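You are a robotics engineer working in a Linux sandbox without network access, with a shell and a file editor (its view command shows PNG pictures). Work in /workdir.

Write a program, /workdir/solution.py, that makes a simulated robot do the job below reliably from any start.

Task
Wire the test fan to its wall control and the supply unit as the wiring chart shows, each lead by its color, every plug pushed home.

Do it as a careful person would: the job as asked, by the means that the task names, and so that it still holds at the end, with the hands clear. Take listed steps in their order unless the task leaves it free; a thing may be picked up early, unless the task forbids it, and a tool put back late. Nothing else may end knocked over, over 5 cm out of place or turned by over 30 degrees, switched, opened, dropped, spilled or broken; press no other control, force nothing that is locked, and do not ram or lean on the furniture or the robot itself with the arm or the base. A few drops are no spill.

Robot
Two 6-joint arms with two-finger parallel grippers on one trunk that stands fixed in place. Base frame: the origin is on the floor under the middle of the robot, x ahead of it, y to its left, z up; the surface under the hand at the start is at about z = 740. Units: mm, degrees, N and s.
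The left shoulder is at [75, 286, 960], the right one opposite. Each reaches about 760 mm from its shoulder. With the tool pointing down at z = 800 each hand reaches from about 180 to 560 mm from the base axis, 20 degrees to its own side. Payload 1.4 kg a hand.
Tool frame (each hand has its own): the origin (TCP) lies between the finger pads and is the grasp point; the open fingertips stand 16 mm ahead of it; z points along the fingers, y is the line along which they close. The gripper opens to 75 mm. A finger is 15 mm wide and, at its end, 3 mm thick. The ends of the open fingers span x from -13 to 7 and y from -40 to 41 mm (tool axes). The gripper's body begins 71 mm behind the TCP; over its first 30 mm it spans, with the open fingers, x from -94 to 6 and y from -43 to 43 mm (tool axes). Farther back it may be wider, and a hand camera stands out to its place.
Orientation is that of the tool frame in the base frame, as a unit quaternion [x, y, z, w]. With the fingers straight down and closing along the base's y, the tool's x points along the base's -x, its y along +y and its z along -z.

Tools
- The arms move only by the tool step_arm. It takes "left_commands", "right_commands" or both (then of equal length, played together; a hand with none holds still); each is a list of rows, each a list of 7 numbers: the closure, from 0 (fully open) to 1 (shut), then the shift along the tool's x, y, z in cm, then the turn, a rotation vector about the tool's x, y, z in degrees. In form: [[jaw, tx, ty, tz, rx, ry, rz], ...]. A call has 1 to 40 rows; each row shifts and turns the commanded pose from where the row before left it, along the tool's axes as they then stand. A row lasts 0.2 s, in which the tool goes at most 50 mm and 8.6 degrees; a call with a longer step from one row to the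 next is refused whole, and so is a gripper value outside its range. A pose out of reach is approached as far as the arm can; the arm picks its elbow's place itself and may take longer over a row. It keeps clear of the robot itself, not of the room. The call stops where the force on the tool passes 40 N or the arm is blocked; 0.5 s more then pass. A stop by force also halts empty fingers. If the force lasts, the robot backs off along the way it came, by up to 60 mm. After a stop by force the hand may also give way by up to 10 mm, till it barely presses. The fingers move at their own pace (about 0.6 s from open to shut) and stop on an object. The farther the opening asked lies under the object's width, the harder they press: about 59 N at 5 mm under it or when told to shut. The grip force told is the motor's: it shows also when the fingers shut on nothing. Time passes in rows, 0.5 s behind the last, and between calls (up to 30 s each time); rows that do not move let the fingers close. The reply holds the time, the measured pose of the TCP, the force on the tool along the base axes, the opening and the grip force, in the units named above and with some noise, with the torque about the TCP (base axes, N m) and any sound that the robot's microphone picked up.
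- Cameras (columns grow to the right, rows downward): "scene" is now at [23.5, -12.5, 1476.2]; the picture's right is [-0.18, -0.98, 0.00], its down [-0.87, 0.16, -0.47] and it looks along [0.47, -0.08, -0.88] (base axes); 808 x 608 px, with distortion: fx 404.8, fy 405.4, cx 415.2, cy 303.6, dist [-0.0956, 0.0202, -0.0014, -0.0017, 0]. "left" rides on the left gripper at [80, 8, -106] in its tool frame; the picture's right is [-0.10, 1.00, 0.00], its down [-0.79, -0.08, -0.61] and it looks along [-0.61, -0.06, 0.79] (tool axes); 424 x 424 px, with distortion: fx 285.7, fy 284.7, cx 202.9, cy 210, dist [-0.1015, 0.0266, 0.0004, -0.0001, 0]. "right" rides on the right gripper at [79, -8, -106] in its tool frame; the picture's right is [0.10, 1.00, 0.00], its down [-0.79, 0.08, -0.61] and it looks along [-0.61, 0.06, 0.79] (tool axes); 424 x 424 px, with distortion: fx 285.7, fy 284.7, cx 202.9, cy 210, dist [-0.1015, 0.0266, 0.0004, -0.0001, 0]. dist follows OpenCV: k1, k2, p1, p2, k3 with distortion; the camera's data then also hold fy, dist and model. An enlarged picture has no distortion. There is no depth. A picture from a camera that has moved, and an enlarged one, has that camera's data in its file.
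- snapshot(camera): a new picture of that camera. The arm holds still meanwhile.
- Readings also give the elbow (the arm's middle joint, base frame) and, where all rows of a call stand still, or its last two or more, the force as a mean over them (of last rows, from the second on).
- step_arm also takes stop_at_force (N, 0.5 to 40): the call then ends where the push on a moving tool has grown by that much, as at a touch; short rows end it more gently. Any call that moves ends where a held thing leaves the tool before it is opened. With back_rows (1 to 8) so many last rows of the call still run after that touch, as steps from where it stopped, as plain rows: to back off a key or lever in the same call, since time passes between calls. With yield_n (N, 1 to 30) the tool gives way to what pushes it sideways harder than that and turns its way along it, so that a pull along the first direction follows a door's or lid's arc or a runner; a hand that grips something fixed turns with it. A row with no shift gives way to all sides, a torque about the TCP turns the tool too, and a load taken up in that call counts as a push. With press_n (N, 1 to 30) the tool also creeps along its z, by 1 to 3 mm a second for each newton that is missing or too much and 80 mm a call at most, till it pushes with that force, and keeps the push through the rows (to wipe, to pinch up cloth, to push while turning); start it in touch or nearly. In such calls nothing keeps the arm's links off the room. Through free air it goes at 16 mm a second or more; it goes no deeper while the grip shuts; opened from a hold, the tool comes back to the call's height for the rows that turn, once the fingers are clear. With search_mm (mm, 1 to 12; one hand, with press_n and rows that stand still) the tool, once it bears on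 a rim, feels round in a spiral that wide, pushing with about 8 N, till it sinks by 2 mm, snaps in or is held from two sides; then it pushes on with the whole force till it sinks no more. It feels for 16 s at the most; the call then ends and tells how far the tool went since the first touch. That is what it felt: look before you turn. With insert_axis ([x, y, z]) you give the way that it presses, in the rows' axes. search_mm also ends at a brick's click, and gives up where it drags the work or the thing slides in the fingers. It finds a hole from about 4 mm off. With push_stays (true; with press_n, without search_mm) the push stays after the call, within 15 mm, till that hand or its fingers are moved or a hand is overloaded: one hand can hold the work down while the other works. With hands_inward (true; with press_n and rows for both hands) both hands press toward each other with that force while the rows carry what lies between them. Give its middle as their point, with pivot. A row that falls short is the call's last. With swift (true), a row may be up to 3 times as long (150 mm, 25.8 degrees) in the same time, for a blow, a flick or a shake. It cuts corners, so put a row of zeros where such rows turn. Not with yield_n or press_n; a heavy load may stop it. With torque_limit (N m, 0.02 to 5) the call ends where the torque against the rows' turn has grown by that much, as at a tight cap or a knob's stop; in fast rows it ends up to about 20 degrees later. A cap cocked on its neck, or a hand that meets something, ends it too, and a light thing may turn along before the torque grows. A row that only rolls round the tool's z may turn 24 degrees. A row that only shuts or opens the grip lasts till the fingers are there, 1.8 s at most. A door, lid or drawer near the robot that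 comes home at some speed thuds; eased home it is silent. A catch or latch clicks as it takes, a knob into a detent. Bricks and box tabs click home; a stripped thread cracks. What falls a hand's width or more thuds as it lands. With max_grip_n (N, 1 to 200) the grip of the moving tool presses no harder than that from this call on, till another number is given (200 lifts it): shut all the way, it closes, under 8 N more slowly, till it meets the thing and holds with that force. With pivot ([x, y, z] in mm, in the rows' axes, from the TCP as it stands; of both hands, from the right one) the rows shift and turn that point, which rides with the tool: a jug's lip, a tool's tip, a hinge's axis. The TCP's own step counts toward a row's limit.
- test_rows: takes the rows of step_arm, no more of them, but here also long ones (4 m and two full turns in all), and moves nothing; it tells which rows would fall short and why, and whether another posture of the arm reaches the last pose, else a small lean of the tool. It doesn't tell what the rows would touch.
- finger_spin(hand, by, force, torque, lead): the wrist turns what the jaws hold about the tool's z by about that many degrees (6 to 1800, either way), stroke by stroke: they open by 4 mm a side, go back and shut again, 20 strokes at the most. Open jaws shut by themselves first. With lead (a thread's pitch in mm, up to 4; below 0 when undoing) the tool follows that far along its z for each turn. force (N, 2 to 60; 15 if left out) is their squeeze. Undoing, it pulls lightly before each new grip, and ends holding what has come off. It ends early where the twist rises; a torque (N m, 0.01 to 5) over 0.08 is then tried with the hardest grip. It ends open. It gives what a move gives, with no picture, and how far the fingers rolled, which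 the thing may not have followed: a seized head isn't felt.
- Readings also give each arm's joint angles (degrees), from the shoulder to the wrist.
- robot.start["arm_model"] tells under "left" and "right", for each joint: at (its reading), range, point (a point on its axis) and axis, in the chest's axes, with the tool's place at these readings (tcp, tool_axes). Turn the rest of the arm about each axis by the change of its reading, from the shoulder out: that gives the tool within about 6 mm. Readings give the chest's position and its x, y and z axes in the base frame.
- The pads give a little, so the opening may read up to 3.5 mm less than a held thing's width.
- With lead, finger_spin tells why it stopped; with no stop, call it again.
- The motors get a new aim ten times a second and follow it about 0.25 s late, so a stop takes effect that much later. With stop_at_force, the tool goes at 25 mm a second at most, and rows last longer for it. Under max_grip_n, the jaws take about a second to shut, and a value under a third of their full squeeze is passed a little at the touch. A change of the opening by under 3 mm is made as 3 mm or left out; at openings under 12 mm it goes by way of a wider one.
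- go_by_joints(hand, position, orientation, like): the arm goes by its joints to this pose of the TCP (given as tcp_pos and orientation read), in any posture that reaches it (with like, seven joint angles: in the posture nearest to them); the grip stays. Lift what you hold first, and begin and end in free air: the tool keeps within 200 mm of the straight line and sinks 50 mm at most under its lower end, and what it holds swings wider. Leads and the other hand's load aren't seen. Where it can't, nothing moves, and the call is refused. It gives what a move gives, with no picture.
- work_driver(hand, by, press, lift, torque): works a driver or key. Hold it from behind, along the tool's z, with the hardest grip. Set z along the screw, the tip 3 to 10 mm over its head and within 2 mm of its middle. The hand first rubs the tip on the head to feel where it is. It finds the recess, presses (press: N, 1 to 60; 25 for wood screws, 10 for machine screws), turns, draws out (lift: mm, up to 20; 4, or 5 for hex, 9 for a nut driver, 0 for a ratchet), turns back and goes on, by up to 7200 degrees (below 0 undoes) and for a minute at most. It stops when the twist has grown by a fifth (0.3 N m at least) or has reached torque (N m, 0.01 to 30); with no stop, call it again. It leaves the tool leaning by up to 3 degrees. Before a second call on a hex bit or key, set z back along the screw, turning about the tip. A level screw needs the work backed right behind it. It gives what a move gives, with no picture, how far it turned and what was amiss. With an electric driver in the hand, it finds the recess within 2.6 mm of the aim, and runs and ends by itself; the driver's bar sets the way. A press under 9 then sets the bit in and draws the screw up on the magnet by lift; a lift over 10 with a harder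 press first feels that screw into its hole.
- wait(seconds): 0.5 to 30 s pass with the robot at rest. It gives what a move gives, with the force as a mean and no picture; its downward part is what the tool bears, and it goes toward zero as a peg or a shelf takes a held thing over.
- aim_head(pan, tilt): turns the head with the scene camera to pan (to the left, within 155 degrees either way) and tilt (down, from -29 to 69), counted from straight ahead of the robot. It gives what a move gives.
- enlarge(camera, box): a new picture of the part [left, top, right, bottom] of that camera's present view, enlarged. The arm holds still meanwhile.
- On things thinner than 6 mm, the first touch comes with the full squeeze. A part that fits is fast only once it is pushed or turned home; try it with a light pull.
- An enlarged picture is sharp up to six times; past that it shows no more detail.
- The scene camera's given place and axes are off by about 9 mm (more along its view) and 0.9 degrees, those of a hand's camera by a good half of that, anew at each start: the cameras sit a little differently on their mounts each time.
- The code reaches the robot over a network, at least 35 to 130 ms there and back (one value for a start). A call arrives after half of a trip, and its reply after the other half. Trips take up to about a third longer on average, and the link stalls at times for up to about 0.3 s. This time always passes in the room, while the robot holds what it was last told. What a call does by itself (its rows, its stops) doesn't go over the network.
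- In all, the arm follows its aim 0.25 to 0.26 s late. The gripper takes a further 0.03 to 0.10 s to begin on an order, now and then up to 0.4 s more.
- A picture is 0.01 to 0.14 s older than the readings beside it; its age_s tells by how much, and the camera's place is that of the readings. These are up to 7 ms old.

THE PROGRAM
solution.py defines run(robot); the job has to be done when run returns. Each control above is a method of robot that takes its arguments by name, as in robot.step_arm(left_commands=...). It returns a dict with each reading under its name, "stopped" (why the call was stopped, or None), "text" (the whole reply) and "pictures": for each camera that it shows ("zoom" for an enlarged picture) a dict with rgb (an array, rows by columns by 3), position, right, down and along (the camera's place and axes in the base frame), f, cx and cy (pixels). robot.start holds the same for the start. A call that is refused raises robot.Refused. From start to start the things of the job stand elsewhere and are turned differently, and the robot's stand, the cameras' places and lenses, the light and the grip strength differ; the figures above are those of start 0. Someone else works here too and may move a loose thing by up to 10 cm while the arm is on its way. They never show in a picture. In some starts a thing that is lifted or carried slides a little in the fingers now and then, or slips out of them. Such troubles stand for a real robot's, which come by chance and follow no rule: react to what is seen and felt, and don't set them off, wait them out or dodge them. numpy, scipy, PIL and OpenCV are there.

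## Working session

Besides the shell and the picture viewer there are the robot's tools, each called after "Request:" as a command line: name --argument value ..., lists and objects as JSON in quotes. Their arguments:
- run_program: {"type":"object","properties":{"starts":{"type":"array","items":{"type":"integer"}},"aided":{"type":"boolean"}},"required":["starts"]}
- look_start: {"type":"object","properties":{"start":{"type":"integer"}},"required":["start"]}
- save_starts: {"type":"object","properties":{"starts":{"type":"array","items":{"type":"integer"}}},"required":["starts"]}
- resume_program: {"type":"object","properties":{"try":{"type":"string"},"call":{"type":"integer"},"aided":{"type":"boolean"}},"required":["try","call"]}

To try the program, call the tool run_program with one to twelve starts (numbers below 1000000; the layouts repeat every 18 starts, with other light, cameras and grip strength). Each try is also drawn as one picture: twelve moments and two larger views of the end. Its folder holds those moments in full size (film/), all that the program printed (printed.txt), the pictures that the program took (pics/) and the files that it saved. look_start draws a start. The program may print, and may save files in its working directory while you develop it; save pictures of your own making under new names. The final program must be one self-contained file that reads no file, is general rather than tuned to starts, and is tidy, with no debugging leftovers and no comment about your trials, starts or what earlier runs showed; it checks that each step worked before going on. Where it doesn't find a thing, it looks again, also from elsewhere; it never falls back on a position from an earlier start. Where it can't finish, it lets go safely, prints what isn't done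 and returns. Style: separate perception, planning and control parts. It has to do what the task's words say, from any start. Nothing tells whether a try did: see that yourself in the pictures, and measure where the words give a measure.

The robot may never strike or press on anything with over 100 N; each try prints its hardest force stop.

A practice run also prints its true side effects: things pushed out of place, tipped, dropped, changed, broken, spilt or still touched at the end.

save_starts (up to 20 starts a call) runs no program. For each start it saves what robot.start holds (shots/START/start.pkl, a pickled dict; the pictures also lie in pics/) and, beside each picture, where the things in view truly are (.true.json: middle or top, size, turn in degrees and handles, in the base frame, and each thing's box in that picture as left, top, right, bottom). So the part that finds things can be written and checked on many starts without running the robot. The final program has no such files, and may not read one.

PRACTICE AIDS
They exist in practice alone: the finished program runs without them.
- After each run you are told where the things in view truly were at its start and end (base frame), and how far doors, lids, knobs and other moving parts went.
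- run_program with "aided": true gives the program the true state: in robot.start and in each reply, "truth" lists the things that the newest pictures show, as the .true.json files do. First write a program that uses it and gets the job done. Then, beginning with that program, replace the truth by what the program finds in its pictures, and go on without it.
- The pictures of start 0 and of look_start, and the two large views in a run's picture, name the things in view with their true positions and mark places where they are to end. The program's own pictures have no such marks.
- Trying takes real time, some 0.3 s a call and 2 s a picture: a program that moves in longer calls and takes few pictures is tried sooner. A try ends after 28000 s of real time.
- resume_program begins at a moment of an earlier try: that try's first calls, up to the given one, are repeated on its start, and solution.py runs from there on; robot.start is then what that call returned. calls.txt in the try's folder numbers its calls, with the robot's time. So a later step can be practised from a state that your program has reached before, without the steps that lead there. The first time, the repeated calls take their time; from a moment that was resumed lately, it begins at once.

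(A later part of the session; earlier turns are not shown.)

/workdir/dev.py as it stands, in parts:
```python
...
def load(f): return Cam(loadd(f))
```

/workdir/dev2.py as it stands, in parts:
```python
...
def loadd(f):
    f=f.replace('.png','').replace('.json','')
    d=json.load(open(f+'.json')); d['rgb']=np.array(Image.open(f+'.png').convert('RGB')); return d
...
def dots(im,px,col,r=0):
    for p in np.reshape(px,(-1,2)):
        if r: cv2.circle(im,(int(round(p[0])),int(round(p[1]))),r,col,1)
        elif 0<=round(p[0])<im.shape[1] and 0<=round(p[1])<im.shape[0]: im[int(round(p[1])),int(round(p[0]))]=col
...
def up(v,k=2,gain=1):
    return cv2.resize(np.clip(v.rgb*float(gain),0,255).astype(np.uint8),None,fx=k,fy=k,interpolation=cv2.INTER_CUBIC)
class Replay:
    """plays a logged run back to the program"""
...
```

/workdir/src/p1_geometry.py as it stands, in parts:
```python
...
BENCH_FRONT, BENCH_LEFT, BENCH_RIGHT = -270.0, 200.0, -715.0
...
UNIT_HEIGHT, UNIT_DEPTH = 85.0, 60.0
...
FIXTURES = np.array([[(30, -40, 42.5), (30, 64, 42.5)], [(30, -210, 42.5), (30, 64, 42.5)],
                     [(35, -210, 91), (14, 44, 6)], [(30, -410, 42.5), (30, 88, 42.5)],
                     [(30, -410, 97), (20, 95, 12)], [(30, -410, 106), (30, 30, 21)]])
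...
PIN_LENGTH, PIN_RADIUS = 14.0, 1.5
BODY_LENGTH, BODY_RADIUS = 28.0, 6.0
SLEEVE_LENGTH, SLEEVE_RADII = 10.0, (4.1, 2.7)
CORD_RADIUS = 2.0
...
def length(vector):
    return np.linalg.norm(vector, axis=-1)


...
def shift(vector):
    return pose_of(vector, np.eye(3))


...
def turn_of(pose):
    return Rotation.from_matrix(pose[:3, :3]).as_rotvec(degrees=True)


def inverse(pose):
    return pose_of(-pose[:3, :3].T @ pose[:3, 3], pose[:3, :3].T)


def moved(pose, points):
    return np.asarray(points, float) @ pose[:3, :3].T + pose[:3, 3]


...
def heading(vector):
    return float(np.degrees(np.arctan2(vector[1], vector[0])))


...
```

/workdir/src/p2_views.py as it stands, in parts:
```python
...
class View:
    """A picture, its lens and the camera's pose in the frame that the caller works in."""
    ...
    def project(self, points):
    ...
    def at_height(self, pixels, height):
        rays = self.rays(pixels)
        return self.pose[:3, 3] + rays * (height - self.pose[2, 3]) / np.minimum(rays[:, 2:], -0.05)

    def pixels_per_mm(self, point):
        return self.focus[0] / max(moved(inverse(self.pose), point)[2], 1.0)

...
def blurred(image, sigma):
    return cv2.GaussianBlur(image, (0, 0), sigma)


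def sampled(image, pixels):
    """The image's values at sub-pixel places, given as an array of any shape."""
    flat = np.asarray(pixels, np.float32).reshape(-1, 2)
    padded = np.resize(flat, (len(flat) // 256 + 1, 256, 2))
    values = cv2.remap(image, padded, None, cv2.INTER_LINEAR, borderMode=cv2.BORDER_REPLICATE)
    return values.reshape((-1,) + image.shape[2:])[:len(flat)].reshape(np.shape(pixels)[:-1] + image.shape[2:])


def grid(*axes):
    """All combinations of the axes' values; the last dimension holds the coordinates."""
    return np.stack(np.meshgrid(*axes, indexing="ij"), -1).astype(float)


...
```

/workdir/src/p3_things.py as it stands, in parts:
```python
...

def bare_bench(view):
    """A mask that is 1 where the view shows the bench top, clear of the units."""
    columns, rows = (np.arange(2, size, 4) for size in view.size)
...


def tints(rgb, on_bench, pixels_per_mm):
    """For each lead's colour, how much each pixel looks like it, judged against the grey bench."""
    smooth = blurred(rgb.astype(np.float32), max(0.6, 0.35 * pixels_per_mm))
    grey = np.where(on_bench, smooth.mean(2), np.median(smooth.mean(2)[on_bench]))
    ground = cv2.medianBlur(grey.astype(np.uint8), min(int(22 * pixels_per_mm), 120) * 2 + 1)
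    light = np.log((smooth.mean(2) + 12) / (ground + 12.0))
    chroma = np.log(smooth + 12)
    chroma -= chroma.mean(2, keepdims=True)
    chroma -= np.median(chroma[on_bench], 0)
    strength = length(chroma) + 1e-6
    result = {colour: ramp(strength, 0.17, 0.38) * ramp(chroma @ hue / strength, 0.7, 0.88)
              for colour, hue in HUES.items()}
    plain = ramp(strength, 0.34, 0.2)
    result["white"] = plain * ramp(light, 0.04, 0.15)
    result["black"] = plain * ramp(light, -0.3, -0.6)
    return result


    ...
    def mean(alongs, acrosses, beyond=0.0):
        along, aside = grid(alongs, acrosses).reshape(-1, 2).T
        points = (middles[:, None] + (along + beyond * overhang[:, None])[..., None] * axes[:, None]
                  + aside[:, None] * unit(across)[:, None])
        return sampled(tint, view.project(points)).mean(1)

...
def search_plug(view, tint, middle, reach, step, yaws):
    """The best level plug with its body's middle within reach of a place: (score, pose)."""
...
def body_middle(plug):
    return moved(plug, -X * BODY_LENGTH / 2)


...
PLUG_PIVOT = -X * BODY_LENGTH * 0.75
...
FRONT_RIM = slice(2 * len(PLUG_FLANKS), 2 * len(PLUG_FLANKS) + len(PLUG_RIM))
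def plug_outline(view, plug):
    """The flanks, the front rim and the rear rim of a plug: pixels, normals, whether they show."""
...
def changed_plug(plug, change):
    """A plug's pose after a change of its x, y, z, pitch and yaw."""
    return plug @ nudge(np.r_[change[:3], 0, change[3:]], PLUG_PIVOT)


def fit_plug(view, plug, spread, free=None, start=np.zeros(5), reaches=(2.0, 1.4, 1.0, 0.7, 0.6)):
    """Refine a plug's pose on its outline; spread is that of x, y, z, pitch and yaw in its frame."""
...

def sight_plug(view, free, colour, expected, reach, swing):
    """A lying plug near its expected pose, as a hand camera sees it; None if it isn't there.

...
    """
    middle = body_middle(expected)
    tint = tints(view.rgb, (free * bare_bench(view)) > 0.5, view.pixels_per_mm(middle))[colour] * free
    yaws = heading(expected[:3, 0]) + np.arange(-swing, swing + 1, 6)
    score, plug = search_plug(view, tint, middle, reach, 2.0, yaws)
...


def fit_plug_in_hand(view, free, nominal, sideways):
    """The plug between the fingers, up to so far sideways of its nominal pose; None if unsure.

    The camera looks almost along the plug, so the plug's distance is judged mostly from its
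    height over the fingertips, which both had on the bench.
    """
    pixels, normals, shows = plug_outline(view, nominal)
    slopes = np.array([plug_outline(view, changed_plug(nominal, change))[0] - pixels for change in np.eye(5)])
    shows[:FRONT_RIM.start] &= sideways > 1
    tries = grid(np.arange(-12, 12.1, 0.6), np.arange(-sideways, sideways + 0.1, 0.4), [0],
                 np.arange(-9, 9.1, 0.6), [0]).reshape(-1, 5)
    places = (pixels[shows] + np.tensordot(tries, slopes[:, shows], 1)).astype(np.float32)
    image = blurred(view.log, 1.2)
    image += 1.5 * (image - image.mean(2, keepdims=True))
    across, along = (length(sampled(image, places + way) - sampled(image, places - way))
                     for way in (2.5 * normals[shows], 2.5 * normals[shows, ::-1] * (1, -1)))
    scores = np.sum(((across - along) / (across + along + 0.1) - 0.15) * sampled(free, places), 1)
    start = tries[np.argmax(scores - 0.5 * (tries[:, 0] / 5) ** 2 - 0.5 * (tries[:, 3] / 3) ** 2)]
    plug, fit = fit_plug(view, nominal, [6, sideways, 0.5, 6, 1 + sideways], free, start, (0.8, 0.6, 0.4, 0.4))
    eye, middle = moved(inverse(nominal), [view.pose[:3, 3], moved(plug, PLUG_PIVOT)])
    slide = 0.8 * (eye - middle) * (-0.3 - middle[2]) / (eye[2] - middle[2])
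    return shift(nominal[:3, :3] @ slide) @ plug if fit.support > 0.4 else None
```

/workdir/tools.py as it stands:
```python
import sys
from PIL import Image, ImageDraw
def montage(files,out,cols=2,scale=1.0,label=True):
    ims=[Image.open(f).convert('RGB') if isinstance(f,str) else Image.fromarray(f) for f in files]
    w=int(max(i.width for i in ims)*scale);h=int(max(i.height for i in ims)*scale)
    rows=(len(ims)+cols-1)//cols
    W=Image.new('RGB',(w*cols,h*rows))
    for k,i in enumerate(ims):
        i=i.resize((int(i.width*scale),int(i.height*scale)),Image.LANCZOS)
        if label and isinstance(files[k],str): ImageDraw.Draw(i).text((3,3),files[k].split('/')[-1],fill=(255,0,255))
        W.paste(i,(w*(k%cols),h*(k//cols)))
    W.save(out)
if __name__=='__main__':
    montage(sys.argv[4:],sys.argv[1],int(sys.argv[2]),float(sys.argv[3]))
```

```bash
cd /workdir
python3 - <<'EOF'
import re
p='/workdir/src/p3_things.py'; s=open(p).read()
old=s[s.index('def bare_bench'):s.index('def tints')]
new='''def bare_bench(view):
    """A mask that is 1 where the view shows the bench top, clear of the units."""
    columns, rows = (np.arange(2, size, 4) for size in view.size)
    ground, eye = view.at_height(grid(columns, rows), 0), view.pose[:3, 3]
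    x, y, _ = ground.T
    bare = (x > BENCH_FRONT + 4) & (x < UNIT_DEPTH + 40) & (y > BENCH_RIGHT + 4) & (y < BENCH_LEFT - 4)
    for centre, half in FIXTURES:
        low, high = ((centre + side * (half + 1.5) - eye) / (ground - eye + 1e-9) for side in (-1, 1))
        bare &= np.maximum(np.minimum(low, high).max(1), 0) > np.maximum(low, high).min(1)
    return cv2.resize(np.float32(bare).reshape(len(columns), -1).T, tuple(view.size))


'''
s=s.replace(old,new)
old=s[s.index('def sight_plug'):s.index('def fit_plug_in_hand')]
new='''def sight_plug(view, free, colour, expected, reach, swing):
    """A lying plug near its expected pose, as a hand camera sees it; None if it isn't there.

    Its distance is judged from its size, so its height shows the error of the hand's own.
    """
    middle = body_middle(expected)
    tint = tints(view.rgb, (free * bare_bench(view)) > 0.5, view.pixels_per_mm(middle))[colour] * free
    yaws = heading(expected[:3, 0]) + np.arange(-swing, swing + 1, 6)
    score, plug = search_plug(view, tint, middle, reach, 2.0, yaws)
    sight = body_middle(plug) - view.pose[:3, 3]
    fits = [fit_plug(view, shift(share * sight) @ plug, [4, 3, 3, 3, 5], free) for share in np.linspace(-0.18, 0.18, 7)]
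    plug, fit = max(fits, key=lambda pair: pair[1].found.sum())
    return plug if score > 0.4 and fit.support > 0.5 else None


'''
s=s.replace(old,new); open(p,'w').write(s)
EOF
cat > /tmp/a.py <<'EOF'
exec(open('/workdir/dev2.py').read())
cases=pickle.load(open('/workdir/exp/sight_cases.pkl','rb')); ims=[]
for f,pose,free,colour,expected,reach,swing,r in cases:
    view=View(loadd(f),pose); t=time.time()
    middle = body_middle(expected)
    tint = tints(view.rgb, (free * bare_bench(view)) > 0.5, view.pixels_per_mm(middle))[colour] * free
    yaws = heading(expected[:3, 0]) + np.arange(-swing, swing + 1, 6)
    score, plug = search_plug(view, tint, middle, 34, 2.0, yaws)
    sight = body_middle(plug) - view.pose[:3, 3]
    fits = [fit_plug(view, shift(share * sight) @ plug, [4, 3, 3, 3, 5], free) for share in np.linspace(-0.18, 0.18, 7)]
    p, fit = max(fits, key=lambda pair: pair[1].found.sum())
    print(f[-25:-9],colour,'%.1fs sc %.2f'%(time.time()-t,score),np.array([x[1].support for x in fits]),moved(inverse(expected),body_middle(p))+X*14,turn_of(inverse(expected)@p)[1:])
    im=view.rgb.copy(); px,n,sh=plug_outline(view,p); dots(im,px[fit.found],(255,255,0),1); dots(im,px[fit.used&~fit.found],(255,0,255),1)
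    c=np.clip(np.int32(view.project(body_middle(p))),90,424-90); ims.append(im[c[1]-90:c[1]+90,c[0]-70:c[0]+70])
montage(ims,'/workdir/pics/m.png',8,1.2)
EOF
python3 /tmp/a.py
```

```text
_start5/pics/014 black 0.2s sc 0.99 [0.39 0.46 0.57 0.47 0.55 0.49 0.53] [11.57  7.91  4.96] [1.67 0.34]
_start5/pics/016 black 0.1s sc 0.99 [0.45 0.42 0.5  0.41 0.43 0.37 0.47] [ 5.31 -3.22  4.42] [ 0.25 -0.13]
_start5/pics/035 red 0.2s sc 1.00 [0.41 0.33 0.51 0.54 0.54 0.58 0.55] [ 28.39 -14.14 -11.49] [-0.64 -2.8 ]
_start5/pics/051 green 0.2s sc 1.00 [0.62 0.42 0.86 0.85 0.82 0.53 0.47] [8.11 6.38 1.49] [-0.42  0.41]
_start5/pics/054 green 0.1s sc 0.99 [0.58 0.72 0.91 0.89 0.7  0.59 0.63] [-0.7  -0.57  0.45] [-1.58  0.11]
start14/pics/018 blue 0.2s sc 1.00 [0.5  0.49 0.62 0.63 0.62 0.58 0.38] [11.5  -5.93  2.99] [ 3.11 -0.44]
start14/pics/020 blue 0.1s sc 0.99 [0.46 0.54 0.62 0.59 0.5  0.51 0.46] [-3.34 -2.32  4.42] [-0.3  -0.83]
start14/pics/034 red 0.2s sc 1.00 [0.47 0.38 0.58 0.54 0.68 0.71 0.38] [30.82 -8.89 -9.25] [ 2.7  -1.44]
start14/pics/047 white 0.2s sc 1.00 [0.46 0.41 0.41 0.5  0.51 0.38 0.49] [29.31 -9.37 -4.34] [ 2.68 -1.39]
start14/pics/049 white 0.1s sc 0.53 [0.47 0.38 0.42 0.43 0.47 0.39 0.43] [-48.88   2.06  10.83] [1.94 4.91]
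start14/pics/061 green 0.2s sc 0.97 [0.34 0.35 0.46 0.62 0.61 0.41 0.62] [ 38.03  13.63 -21.04] [ 1.69 -0.38]
start14/pics/064 green 0.1s sc 1.00 [0.23 0.82 0.86 0.88 0.84 0.69 0.53] [-3.62  0.11 -0.27] [ 0.3  -0.39]
_start7/pics/015 black 0.2s sc 1.00 [0.42 0.4  0.38 0.54 0.54 0.42 0.51] [  9.57 -12.6   -3.37] [-0.48  0.62]
_start7/pics/017 black 0.1s sc 0.97 [0.47 0.55 0.88 0.86 0.89 0.67 0.59] [-3.1   1.34 -1.44] [0.1  0.39]
_start7/pics/070 blue 0.2s sc 1.00 [0.49 0.4  0.51 0.86 0.83 0.67 0.37] [ 9.22 -2.22 -2.74] [-0.79  1.93]
_start7/pics/072 blue 0.1s sc 1.00 [0.28 0.27 0.66 0.74 0.76 0.7  0.43] [ 8.47 -1.27 -2.7 ] [0.87 0.72]
_start7/pics/129 red 0.2s sc 0.86 [0.36 0.37 0.43 0.38 0.46 0.47 0.62] [ 56.36   5.42 -18.82] [3.7  0.79]
_start7/pics/142 white 0.2s sc 1.00 [0.38 0.54 0.82 0.76 0.58 0.49 0.63] [ 6.05 -6.54  2.88] [0.08 1.79]
_start7/pics/144 white 0.2s sc 0.75 [0.39 0.39 0.55 0.49 0.64 0.64 0.63] [25.79 -0.57 -8.14] [-0.23  0.29]
_start7/pics/156 green 0.2s sc 1.00 [0.36 0.43 0.59 0.76 0.58 0.53 0.44] [13.18 -7.52  2.5 ] [ 2.25 -0.75]
_start7/pics/159 green 0.1s sc 1.00 [0.68 0.78 0.78 0.76 0.57 0.34 0.3 ] [-6.85  2.08  4.23] [-0.03 -0.23]
_start8/pics/014 black 0.2s sc 0.99 [0.38 0.45 0.59 0.66 0.78 0.51 0.46] [32.48 -2.84 -3.35] [ 2.4  -0.24]
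_start8/pics/016 black 0.2s sc 1.00 [0.32 0.57 0.82 0.84 0.8  0.8  0.53] [-1.72  4.61 -1.52] [-0.44  1.14]
_start8/pics/126 red 0.2s sc 1.00 [0.54 0.35 0.51 0.46 0.51 0.5  0.55] [-31.4    2.64  17.03] [-0.74  2.16]
_start8/pics/138 white 0.2s sc 0.94 [0.28 0.29 0.27 0.27 0.35 0.46 0.46] [  8.86  -6.63 -15.89] [ 2.81 -0.12]
_start8/pics/151 green 0.2s sc 1.00 [0.32 0.46 0.55 0.51 0.44 0.47 0.38] [-11.38  -1.36   5.21] [1.94 0.53]
_start8/pics/153 green 0.2s sc 0.99 [0.64 0.89 0.84 0.58 0.54 0.51 0.45] [-12.09   0.7    5.29] [0.04 0.82]
start10/pics/022 red 0.2s sc 1.00 [0.32 0.43 0.86 0.74 0.78 0.6  0.44] [ 2.41 15.16  2.37] [2.17 1.37]
start10/pics/024 red 0.1s sc 1.00 [0.36 0.85 0.76 0.73 0.47 0.54 0.64] [-2.41 -1.27  2.78] [ 1.41 -0.27]
start10/pics/109 white 0.2s sc 1.00 [0.49 0.6  0.8  0.8  0.67 0.54 0.45] [ 2.98 16.31  2.97] [ 2.61 -0.07]
start10/pics/111 white 0.2s sc 0.87 [0.53 0.59 0.59 0.55 0.68 0.63 0.59] [11.07 -0.73 -2.83] [-1.74  0.5 ]
```

View /workdir/pics/m.png

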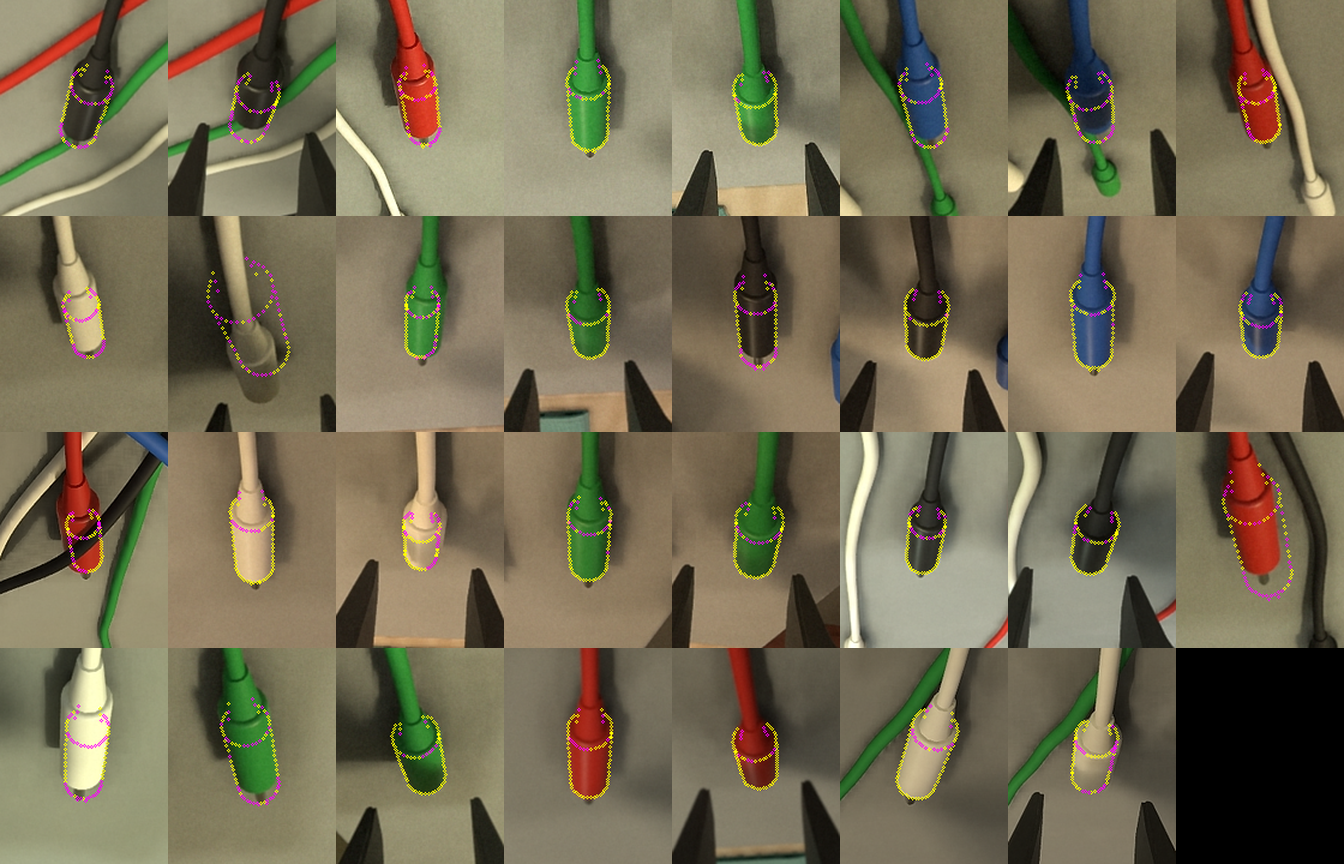

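```bash
cd /workdir && python3 - <<'EOF'
p='/workdir/src/p3_things.py'; s=open(p).read()
old=s[s.index('def sight_plug'):]
new='''def edge_scores(view, free, plug, changes, flanks=True):
    """How well the picture's edges follow a plug's outline after each of these small changes."""
    pixels, normals, shows = plug_outline(view, plug)
    slopes = np.array([plug_outline(view, changed_plug(plug, change))[0] - pixels for change in np.eye(5)])
    shows[:FRONT_RIM.start] &= flanks
    places = (pixels[shows] + np.tensordot(changes, slopes[:, shows], 1)).astype(np.float32)
    image = blurred(view.log, 1.2)
    image += 1.5 * (image - image.mean(2, keepdims=True))
    across, along = (length(sampled(image, places + way) - sampled(image, places - way))
                     for way in (2.5 * normals[shows], 2.5 * normals[shows, ::-1] * (1, -1)))
    return np.sum(((across - along) / (across + along + 0.1) - 0.15) * sampled(free, places), 1)


def sight_plug(view, free, colour, expected, reach, swing):
    """A lying plug near its expected pose, as a hand camera sees it; None if it isn't there.

    Its distance is judged from its size, so its height shows the error of the hand's own.
    """
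    middle = body_middle(expected)
    tint = tints(view.rgb, (free * bare_bench(view)) > 0.5, view.pixels_per_mm(middle))[colour] * free
    yaws = heading(expected[:3, 0]) + np.arange(-swing, swing + 1, 4)
    score, plug = search_plug(view, tint, middle, reach, 2.0, yaws)
    for spans, counts in (((22, 3, 0, 6, 0.18), (23, 7, 1, 5, 7)), ((3, 1, 6, 2, 0.06), (7, 5, 7, 3, 7))):
        x, y, pitch, yaw, farther = grid(*map(np.linspace, np.negative(spans), spans, counts)).reshape(-1, 5).T
        shifts = np.outer(x, X) + np.outer(y, Y) + np.outer(farther, PLUG_PIVOT - moved(inverse(plug), view.pose[:3, 3]))
        changes = np.column_stack([shifts, pitch, yaw])
        height = moved(plug, PLUG_PIVOT + shifts)[:, 2] - BODY_RADIUS
        plug = changed_plug(plug, changes[np.argmax(edge_scores(view, free, plug, changes)
                                                    - (height / 10) ** 2 - (pitch / 4) ** 2)])
    plug, fit = fit_plug(view, plug, [4, 2, 2, 2, 3], free, reaches=(0.8, 0.6, 0.5, 0.5))
    return plug if score > 0.3 and fit.support > 0.55 else None


def fit_plug_in_hand(view, free, nominal, sideways):
    """The plug between the fingers, up to so far sideways of its nominal pose; None if unsure.

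    The camera looks almost along the plug, so the plug's distance is judged mostly from its
    height over the fingertips, which both had on the bench.
    """
    changes = grid(np.arange(-12, 12.1, 0.6), np.arange(-sideways, sideways + 0.1, 0.4), [0],
                   np.arange(-9, 9.1, 0.6), [0]).reshape(-1, 5)
    scores = edge_scores(view, free, nominal, changes, flanks=sideways > 1)
    start = changes[np.argmax(scores - 0.5 * (changes[:, 0] / 5) ** 2 - 0.5 * (changes[:, 3] / 3) ** 2)]
    plug, fit = fit_plug(view, nominal, [6, sideways, 0.5, 6, 1 + sideways], free, start, (0.8, 0.6, 0.4, 0.4))
    eye, middle = moved(inverse(nominal), [view.pose[:3, 3], moved(plug, PLUG_PIVOT)])
    slide = 0.8 * (eye - middle) * (-0.3 - middle[2]) / (eye[2] - middle[2])
    return shift(nominal[:3, :3] @ slide) @ plug if fit.support > 0.4 else None


'''
s=s.replace(old,new); open(p,'w').write(s)
EOF
cat > /tmp/a.py <<'EOF'
exec(open('/workdir/dev2.py').read())
cases=pickle.load(open('/workdir/exp/sight_cases.pkl','rb')); ims=[]
_fp=fit_plug
def fit_plug(*a,**k):
    global last; last=_fp(*a,**k); return last
for f,pose,free,colour,expected,reach,swing,r in cases:
    view=View(loadd(f),pose); t=time.time()
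    sight_plug(view,free,colour,expected,reach+4,swing); p,fit=last
    print(f[-25:-9],colour,'%.1fs sup %.2f'%(time.time()-t,fit.support),moved(inverse(expected),body_middle(p))+X*14,turn_of(inverse(expected)@p)[1:])
    im=view.rgb.copy(); px,n,sh=plug_outline(view,p); dots(im,px[fit.found],(255,255,0),1); dots(im,px[fit.used&~fit.found],(255,0,255),1)
    c=np.clip(np.int32(view.project(body_middle(p))),90,424-90); ims.append(im[c[1]-90:c[1]+90,c[0]-70:c[0]+70])
montage(ims,'/workdir/pics/m.png',8,1.0)
EOF
python3 /tmp/a.py
```

```text
_start5/pics/014 black 0.2s sup 0.77 [17.69  9.01 -1.58] [-3.78  0.03]
_start5/pics/016 black 0.1s sup 0.84 [-2.66 -3.22  2.12] [-3.38  1.79]
_start5/pics/035 red 0.2s sup 0.85 [  7.15 -12.96  -2.04] [-2.28 -2.53]
_start5/pics/051 green 0.2s sup 0.90 [11.38  6.45 -0.94] [-3.71  0.52]
_start5/pics/054 green 0.1s sup 0.89 [-0.25 -0.59  0.29] [-1.7   0.09]
start14/pics/018 blue 0.2s sup 0.81 [ 9.36 -6.05 -0.06] [-3.62 -0.12]
start14/pics/020 blue 0.1s sup 0.81 [-9.75 -2.24  3.9 ] [-0.6  -0.86]
start14/pics/034 red 0.2s sup 0.83 [ 9.26 -7.96  1.46] [-3.29  0.39]
start14/pics/047 white 0.2s sup 0.72 [16.07 -9.   -1.04] [-4.67 -0.52]
start14/pics/049 white 0.1s sup 0.89 [-15.15  -0.01   5.88] [-0.8   0.89]
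start14/pics/061 green 0.2s sup 0.92 [ 7.26 12.98 -3.08] [-2.08 -1.18]
start14/pics/064 green 0.1s sup 0.88 [-1.74  0.15 -1.39] [-1.98 -0.69]
_start7/pics/015 black 0.2s sup 0.86 [  4.29 -12.7   -3.78] [-2.68  0.74]
_start7/pics/017 black 0.1s sup 0.89 [-3.08  1.34 -1.44] [0.1  0.41]
_start7/pics/070 blue 0.2s sup 0.88 [13.12 -2.41 -5.49] [-3.93  2.4 ]
_start7/pics/072 blue 0.1s sup 0.85 [ 4.26 -1.21 -1.73] [-1.09  0.64]
_start7/pics/129 red 0.2s sup 0.76 [15.83  5.03  2.14] [-3.15 -0.13]
_start7/pics/142 white 0.2s sup 0.50 [ 9.82 -7.    0.26] [-1.12  0.04]
_start7/pics/144 white 0.1s sup 0.38 [ 5.66 -0.44 -1.08] [ 0.83 -2.65]
_start7/pics/156 green 0.2s sup 0.88 [14.5  -7.73  0.39] [-5.09 -0.12]
_start7/pics/159 green 0.1s sup 0.92 [-6.26  2.09  3.64] [-2.02 -0.25]
_start8/pics/014 black 0.2s sup 0.83 [30.33 -2.84 -3.29] [-2.39 -0.46]
_start8/pics/016 black 0.1s sup 0.80 [-0.    4.78 -2.25] [-1.33  0.95]
_start8/pics/126 red 0.2s sup 0.85 [-17.43   0.2    1.69] [-1.69  0.26]
_start8/pics/138 white 0.2s sup 0.62 [-9.26 -7.13 -8.42] [-3.11 -1.47]
_start8/pics/151 green 0.2s sup 0.86 [-13.37  -1.62   2.34] [-2.89  0.44]
_start8/pics/153 green 0.1s sup 0.86 [-10.46   0.58   4.43] [-1.36  0.83]
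start10/pics/022 red 0.2s sup 0.88 [ 7.24 15.58 -1.09] [-2.2   0.68]
start10/pics/024 red 0.1s sup 0.85 [ 0.74 -1.41  1.23] [-1.38 -0.08]
start10/pics/109 white 0.2s sup 0.69 [12.91 18.2  -3.34] [-2.21 -2.18]
start10/pics/111 white 0.1s sup 0.88 [-2.83 -0.94  3.  ] [1.29 0.72]
```

View /workdir/pics/m.png

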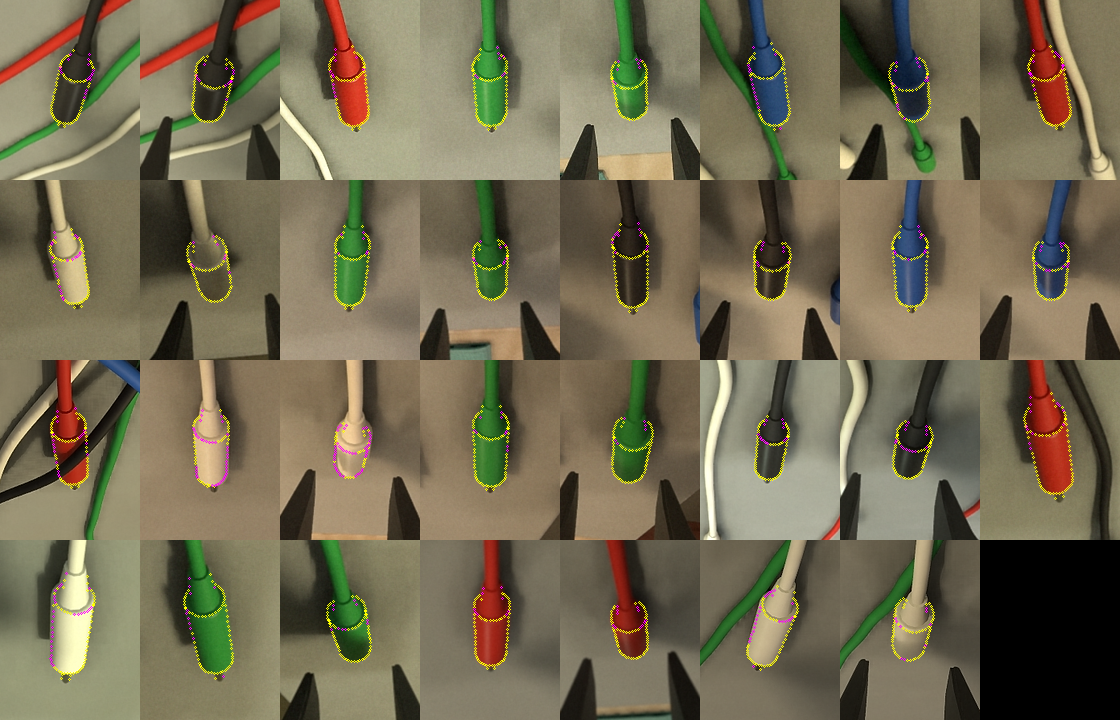

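```bash
cd /workdir && sed -i 's/^BODY_LENGTH, BODY_RADIUS = 28.0, 6.0/BODY_LENGTH, BODY_RADIUS = 30.0, 6.0/' src/p1_geometry.py && cat > /tmp/a.py <<'EOF'
exec(open('/workdir/dev2.py').read())
cases=pickle.load(open('/workdir/exp/sight_cases.pkl','rb')); ims=[]
_fp=fit_plug
def fit_plug(*a,**k):
    global last; last=_fp(*a,**k); return last
P=[]
for i,(f,pose,free,colour,expected,reach,swing,r) in enumerate(cases):
    view=View(loadd(f),pose); t=time.time()
    sight_plug(view,free,colour,expected,reach+4,swing); p,fit=last
    P.append((reach,fit.support,turn_of(inverse(expected)@p)[1],body_middle(p)[2]-6))
    if colour=='white': print(fit.support)
    if i in(2,3,7,17,18,23,24,27,29,14):
        im=up(view,3); px,n,sh=plug_outline(view,p); dots(im,px[fit.found]*3+1,(255,255,0),1); dots(im,px[fit.used&~fit.found]*3+1,(255,0,255),1)
        dots(im,view.project(moved(p,[(14,2.5,1.5),(16,2.5,1.5),(14,-2.5,1.5),(16,-2.5,1.5),(-40,0,2.7),(-38,0,2.7)]))*3+1,(0,255,255),1)
        c=np.clip(np.int32(view.project(body_middle(p))),70,424-70)*3; ims.append(im[c[1]-210:c[1]+210,c[0]-110:c[0]+110])
P=np.array(P)
for r in(30,12): print(P[P[:,0]==r].mean(0),P[P[:,0]==r].std(0))
montage(ims,'/workdir/pics/m.png',5,1.0)
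EOF
python3 /tmp/a.py
```

```text
0.7948717948717948
0.918918918918919
0.7894736842105263
0.3783783783783784
0.5641025641025641
0.7564102564102564
0.8108108108108109
[30.    0.8  -0.82 -2.28] [0.   0.08 1.03 2.21]
[12.    0.81  0.33  1.03] [0.   0.13 1.66 2.84]
```

View /workdir/pics/m.png

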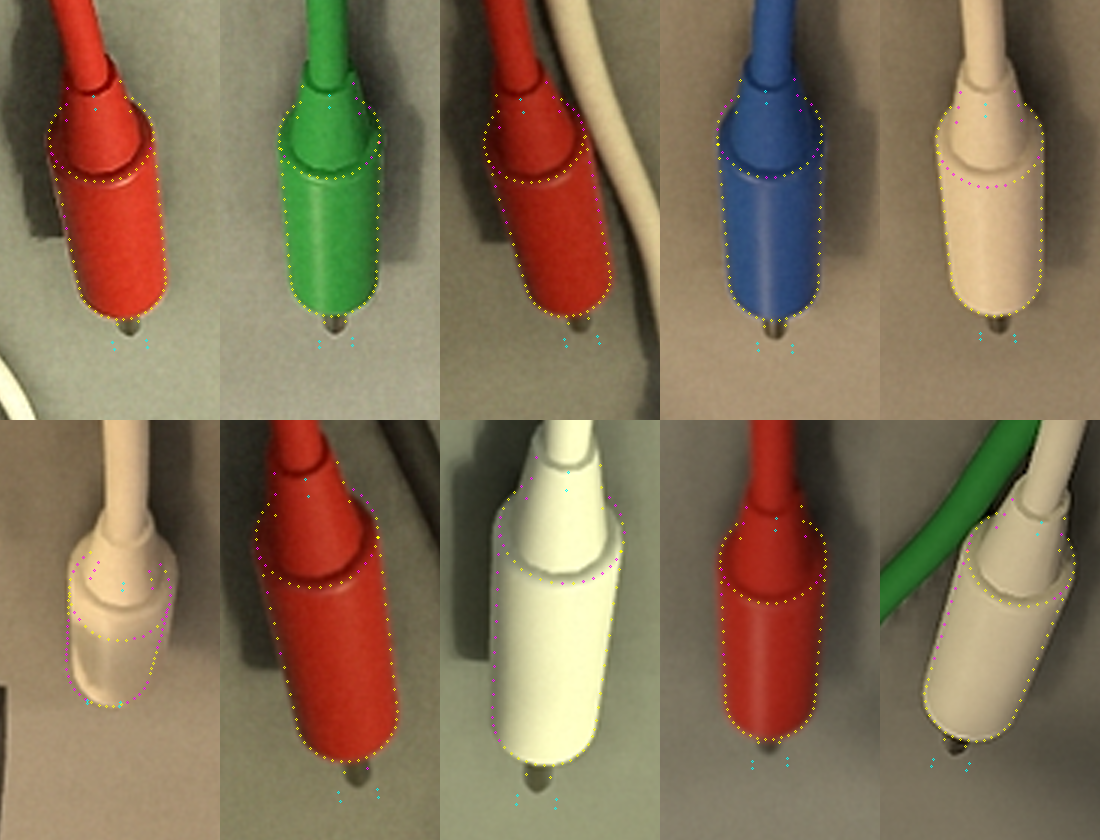

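```bash
cd /workdir && python3 - <<'EOF'
p='/workdir/src/p3_things.py'; s=open(p).read()
s=s.replace('def edge_scores(view, free, plug, changes, flanks=True):','def edge_scores(view, free, plug, changes, width=2.5, flanks=True):')
s=s.replace('''    image = blurred(view.log, 1.2)
    image += 1.5''','''    image = blurred(view.log, width / 2)
    image += 1.5''')
s=s.replace("for way in (2.5 * normals[shows], 2.5 * normals[shows, ::-1] * (1, -1)))","for way in (width * normals[shows], width * normals[shows, ::-1] * (1, -1)))")
s=s.replace("for spans, counts in (((22, 3, 0, 6, 0.18), (23, 7, 1, 5, 7)), ((3, 1, 6, 2, 0.06), (7, 5, 7, 3, 7))):",
"for spans, counts, width in (((22, 3, 0, 6, 0.16), (23, 7, 1, 5, 9), 4), ((3, 1, 6, 2, 0.06), (7, 5, 7, 5, 7), 2.5)):")
s=s.replace("edge_scores(view, free, plug, changes)\n","edge_scores(view, free, plug, changes, width)\n")
open(p,'w').write(s)
EOF
sed -i 's/^SLEEVE_LENGTH, SLEEVE_RADII = 10.0, (4.1, 2.7)/SLEEVE_LENGTH, SLEEVE_RADII = 11.0, (4.2, 2.8)/' src/p1_geometry.py; python3 /tmp/a.py; for s in 7 8 10; do grep -v '^ *$' runs/012_start$s/printed.txt | grep -B2 -A6 '^felt' | grep -v -e '^--' -e '^(' -e '====='; done
```

```text
0.6666666666666666
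0.8918918918918919
0.6794871794871795
0.40540540540540543
0.5641025641025641
0.7051282051282052
0.6486486486486487
[30.    0.78 -1.44 -3.41] [0.   0.1  0.79 2.79]
[12.    0.81 -0.02  0.61] [0.   0.13 1.6  2.81]
held [-0.13  0.29 -0.3 ] [ 0.    0.14 -0.21]
  43 d 6.3 [0.1 0.9] lag 23 ([473, 16, 785], 91)
felt True
  45 d 11.3 [-0.1  2.1] lag 58 ([477, 16, 784], 92)
  47 d 12.9 [-0.1  2.4] lag 87 ([479, 15, 784], 92)
RESULT black 3 True
took 69 -1.8175987740344226
  93 d 5.4 [0. 1.] lag 26 ([472, -65, 785], 90)
  95 d 6.1 [0.1 1.3] lag 28 ([473, -65, 785], 90)
felt True
  97 d 11.1 [-0.1  2.5] lag 60 ([478, -65, 785], 91)
RESULT blue 5 True
RESULT red 4 113 the red plug isn't where it was seen
  193 d 4.4 [0.2 1.1] lag 33 ([472, -284, 785], 90)
  195 d 4.3 [0.2 1.1] lag 33 ([472, -284, 785], 90)
felt True
  197 d 6.3 [0.2 1.6] lag 72 ([474, -285, 785], 91)
  199 d 9.8 [0.2 2.6] lag 98 ([477, -285, 785], 91)
  201 d 10.7 [0.2 2.9] lag 113 ([478, -285, 785], 90)
  203 d 11.3 [0.2 3.2] lag 125 ([479, -285, 785], 90)
RESULT green 9 204 the right arm didn't get there: stopped in row 2 (right hand): the arm was blocked; the commanded pose is now the measured one
  84 d -0.6 [ 0.4 -0.3] lag 26 ([474, 65, 784], 92)
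  86 d -0.8 [ 0.5 -0.3] lag 24 ([474, 65, 784], 92)
felt True
  88 d 4.7 [-5.5  2.5] lag 53 ([477, 65, 785], 91)
  90 d 7.8 [-9.   3.7] lag 79 ([478, 65, 784], 91)
  92 d 10.3 [-10.3   5.3] lag 93 ([479, 65, 784], 92)
RESULT black 3 True
  195 d 3.3 [0.4 0.9] lag 32 ([473, 235, 784], 91)
  197 d 3.4 [0.3 0.9] lag 32 ([473, 235, 784], 91)
felt True
  199 d 6.5 [0.4 1.7] lag 69 ([476, 235, 784], 92)
  201 d 8.4 [0.6 2.6] lag 97 ([477, 235, 785], 91)
  203 d 9.3 [0.6 2.8] lag 111 ([478, 235, 785], 91)
  205 d 9.8 [0.6 3. ] lag 123 ([479, 235, 785], 91)
RESULT green 0 206 the left arm didn't get there: stopped in row 2 (left hand): the arm was blocked; the commanded pose is now the measured one
  78 d 1.4 [0.5 2.1] lag 13 ([525, 25, 785], 90)
  80 d 3.1 [0.5 2.1] lag 8 ([527, 25, 785], 91)
felt True
  82 d 5.3 [0.6 2.9] lag 54 ([529, 25, 785], 90)
RESULT red 4 True
took 113 4.512012017812481
held [ 0.37  0.36 -1.06] [0.  2.4 0. ]
  147 d 4.9 [0.1 1.3] lag 28 ([523, -155, 785], 89)
  149 d 5.0 [0.  1.3] lag 28 ([523, -155, 785], 89)
felt True
  151 d 7.8 [-0.1  3.3] lag 61 ([526, -155, 786], 87)
  153 d 8.9 [-0.2  3.4] lag 87 ([527, -155, 786], 86)
  155 d 9.0 [-0.3  3.5] lag 100 ([527, -155, 786], 86)
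  157 d 10.2 [-0.3  3.8] lag 110 ([528, -155, 786], 87)
RESULT white 7 True
```

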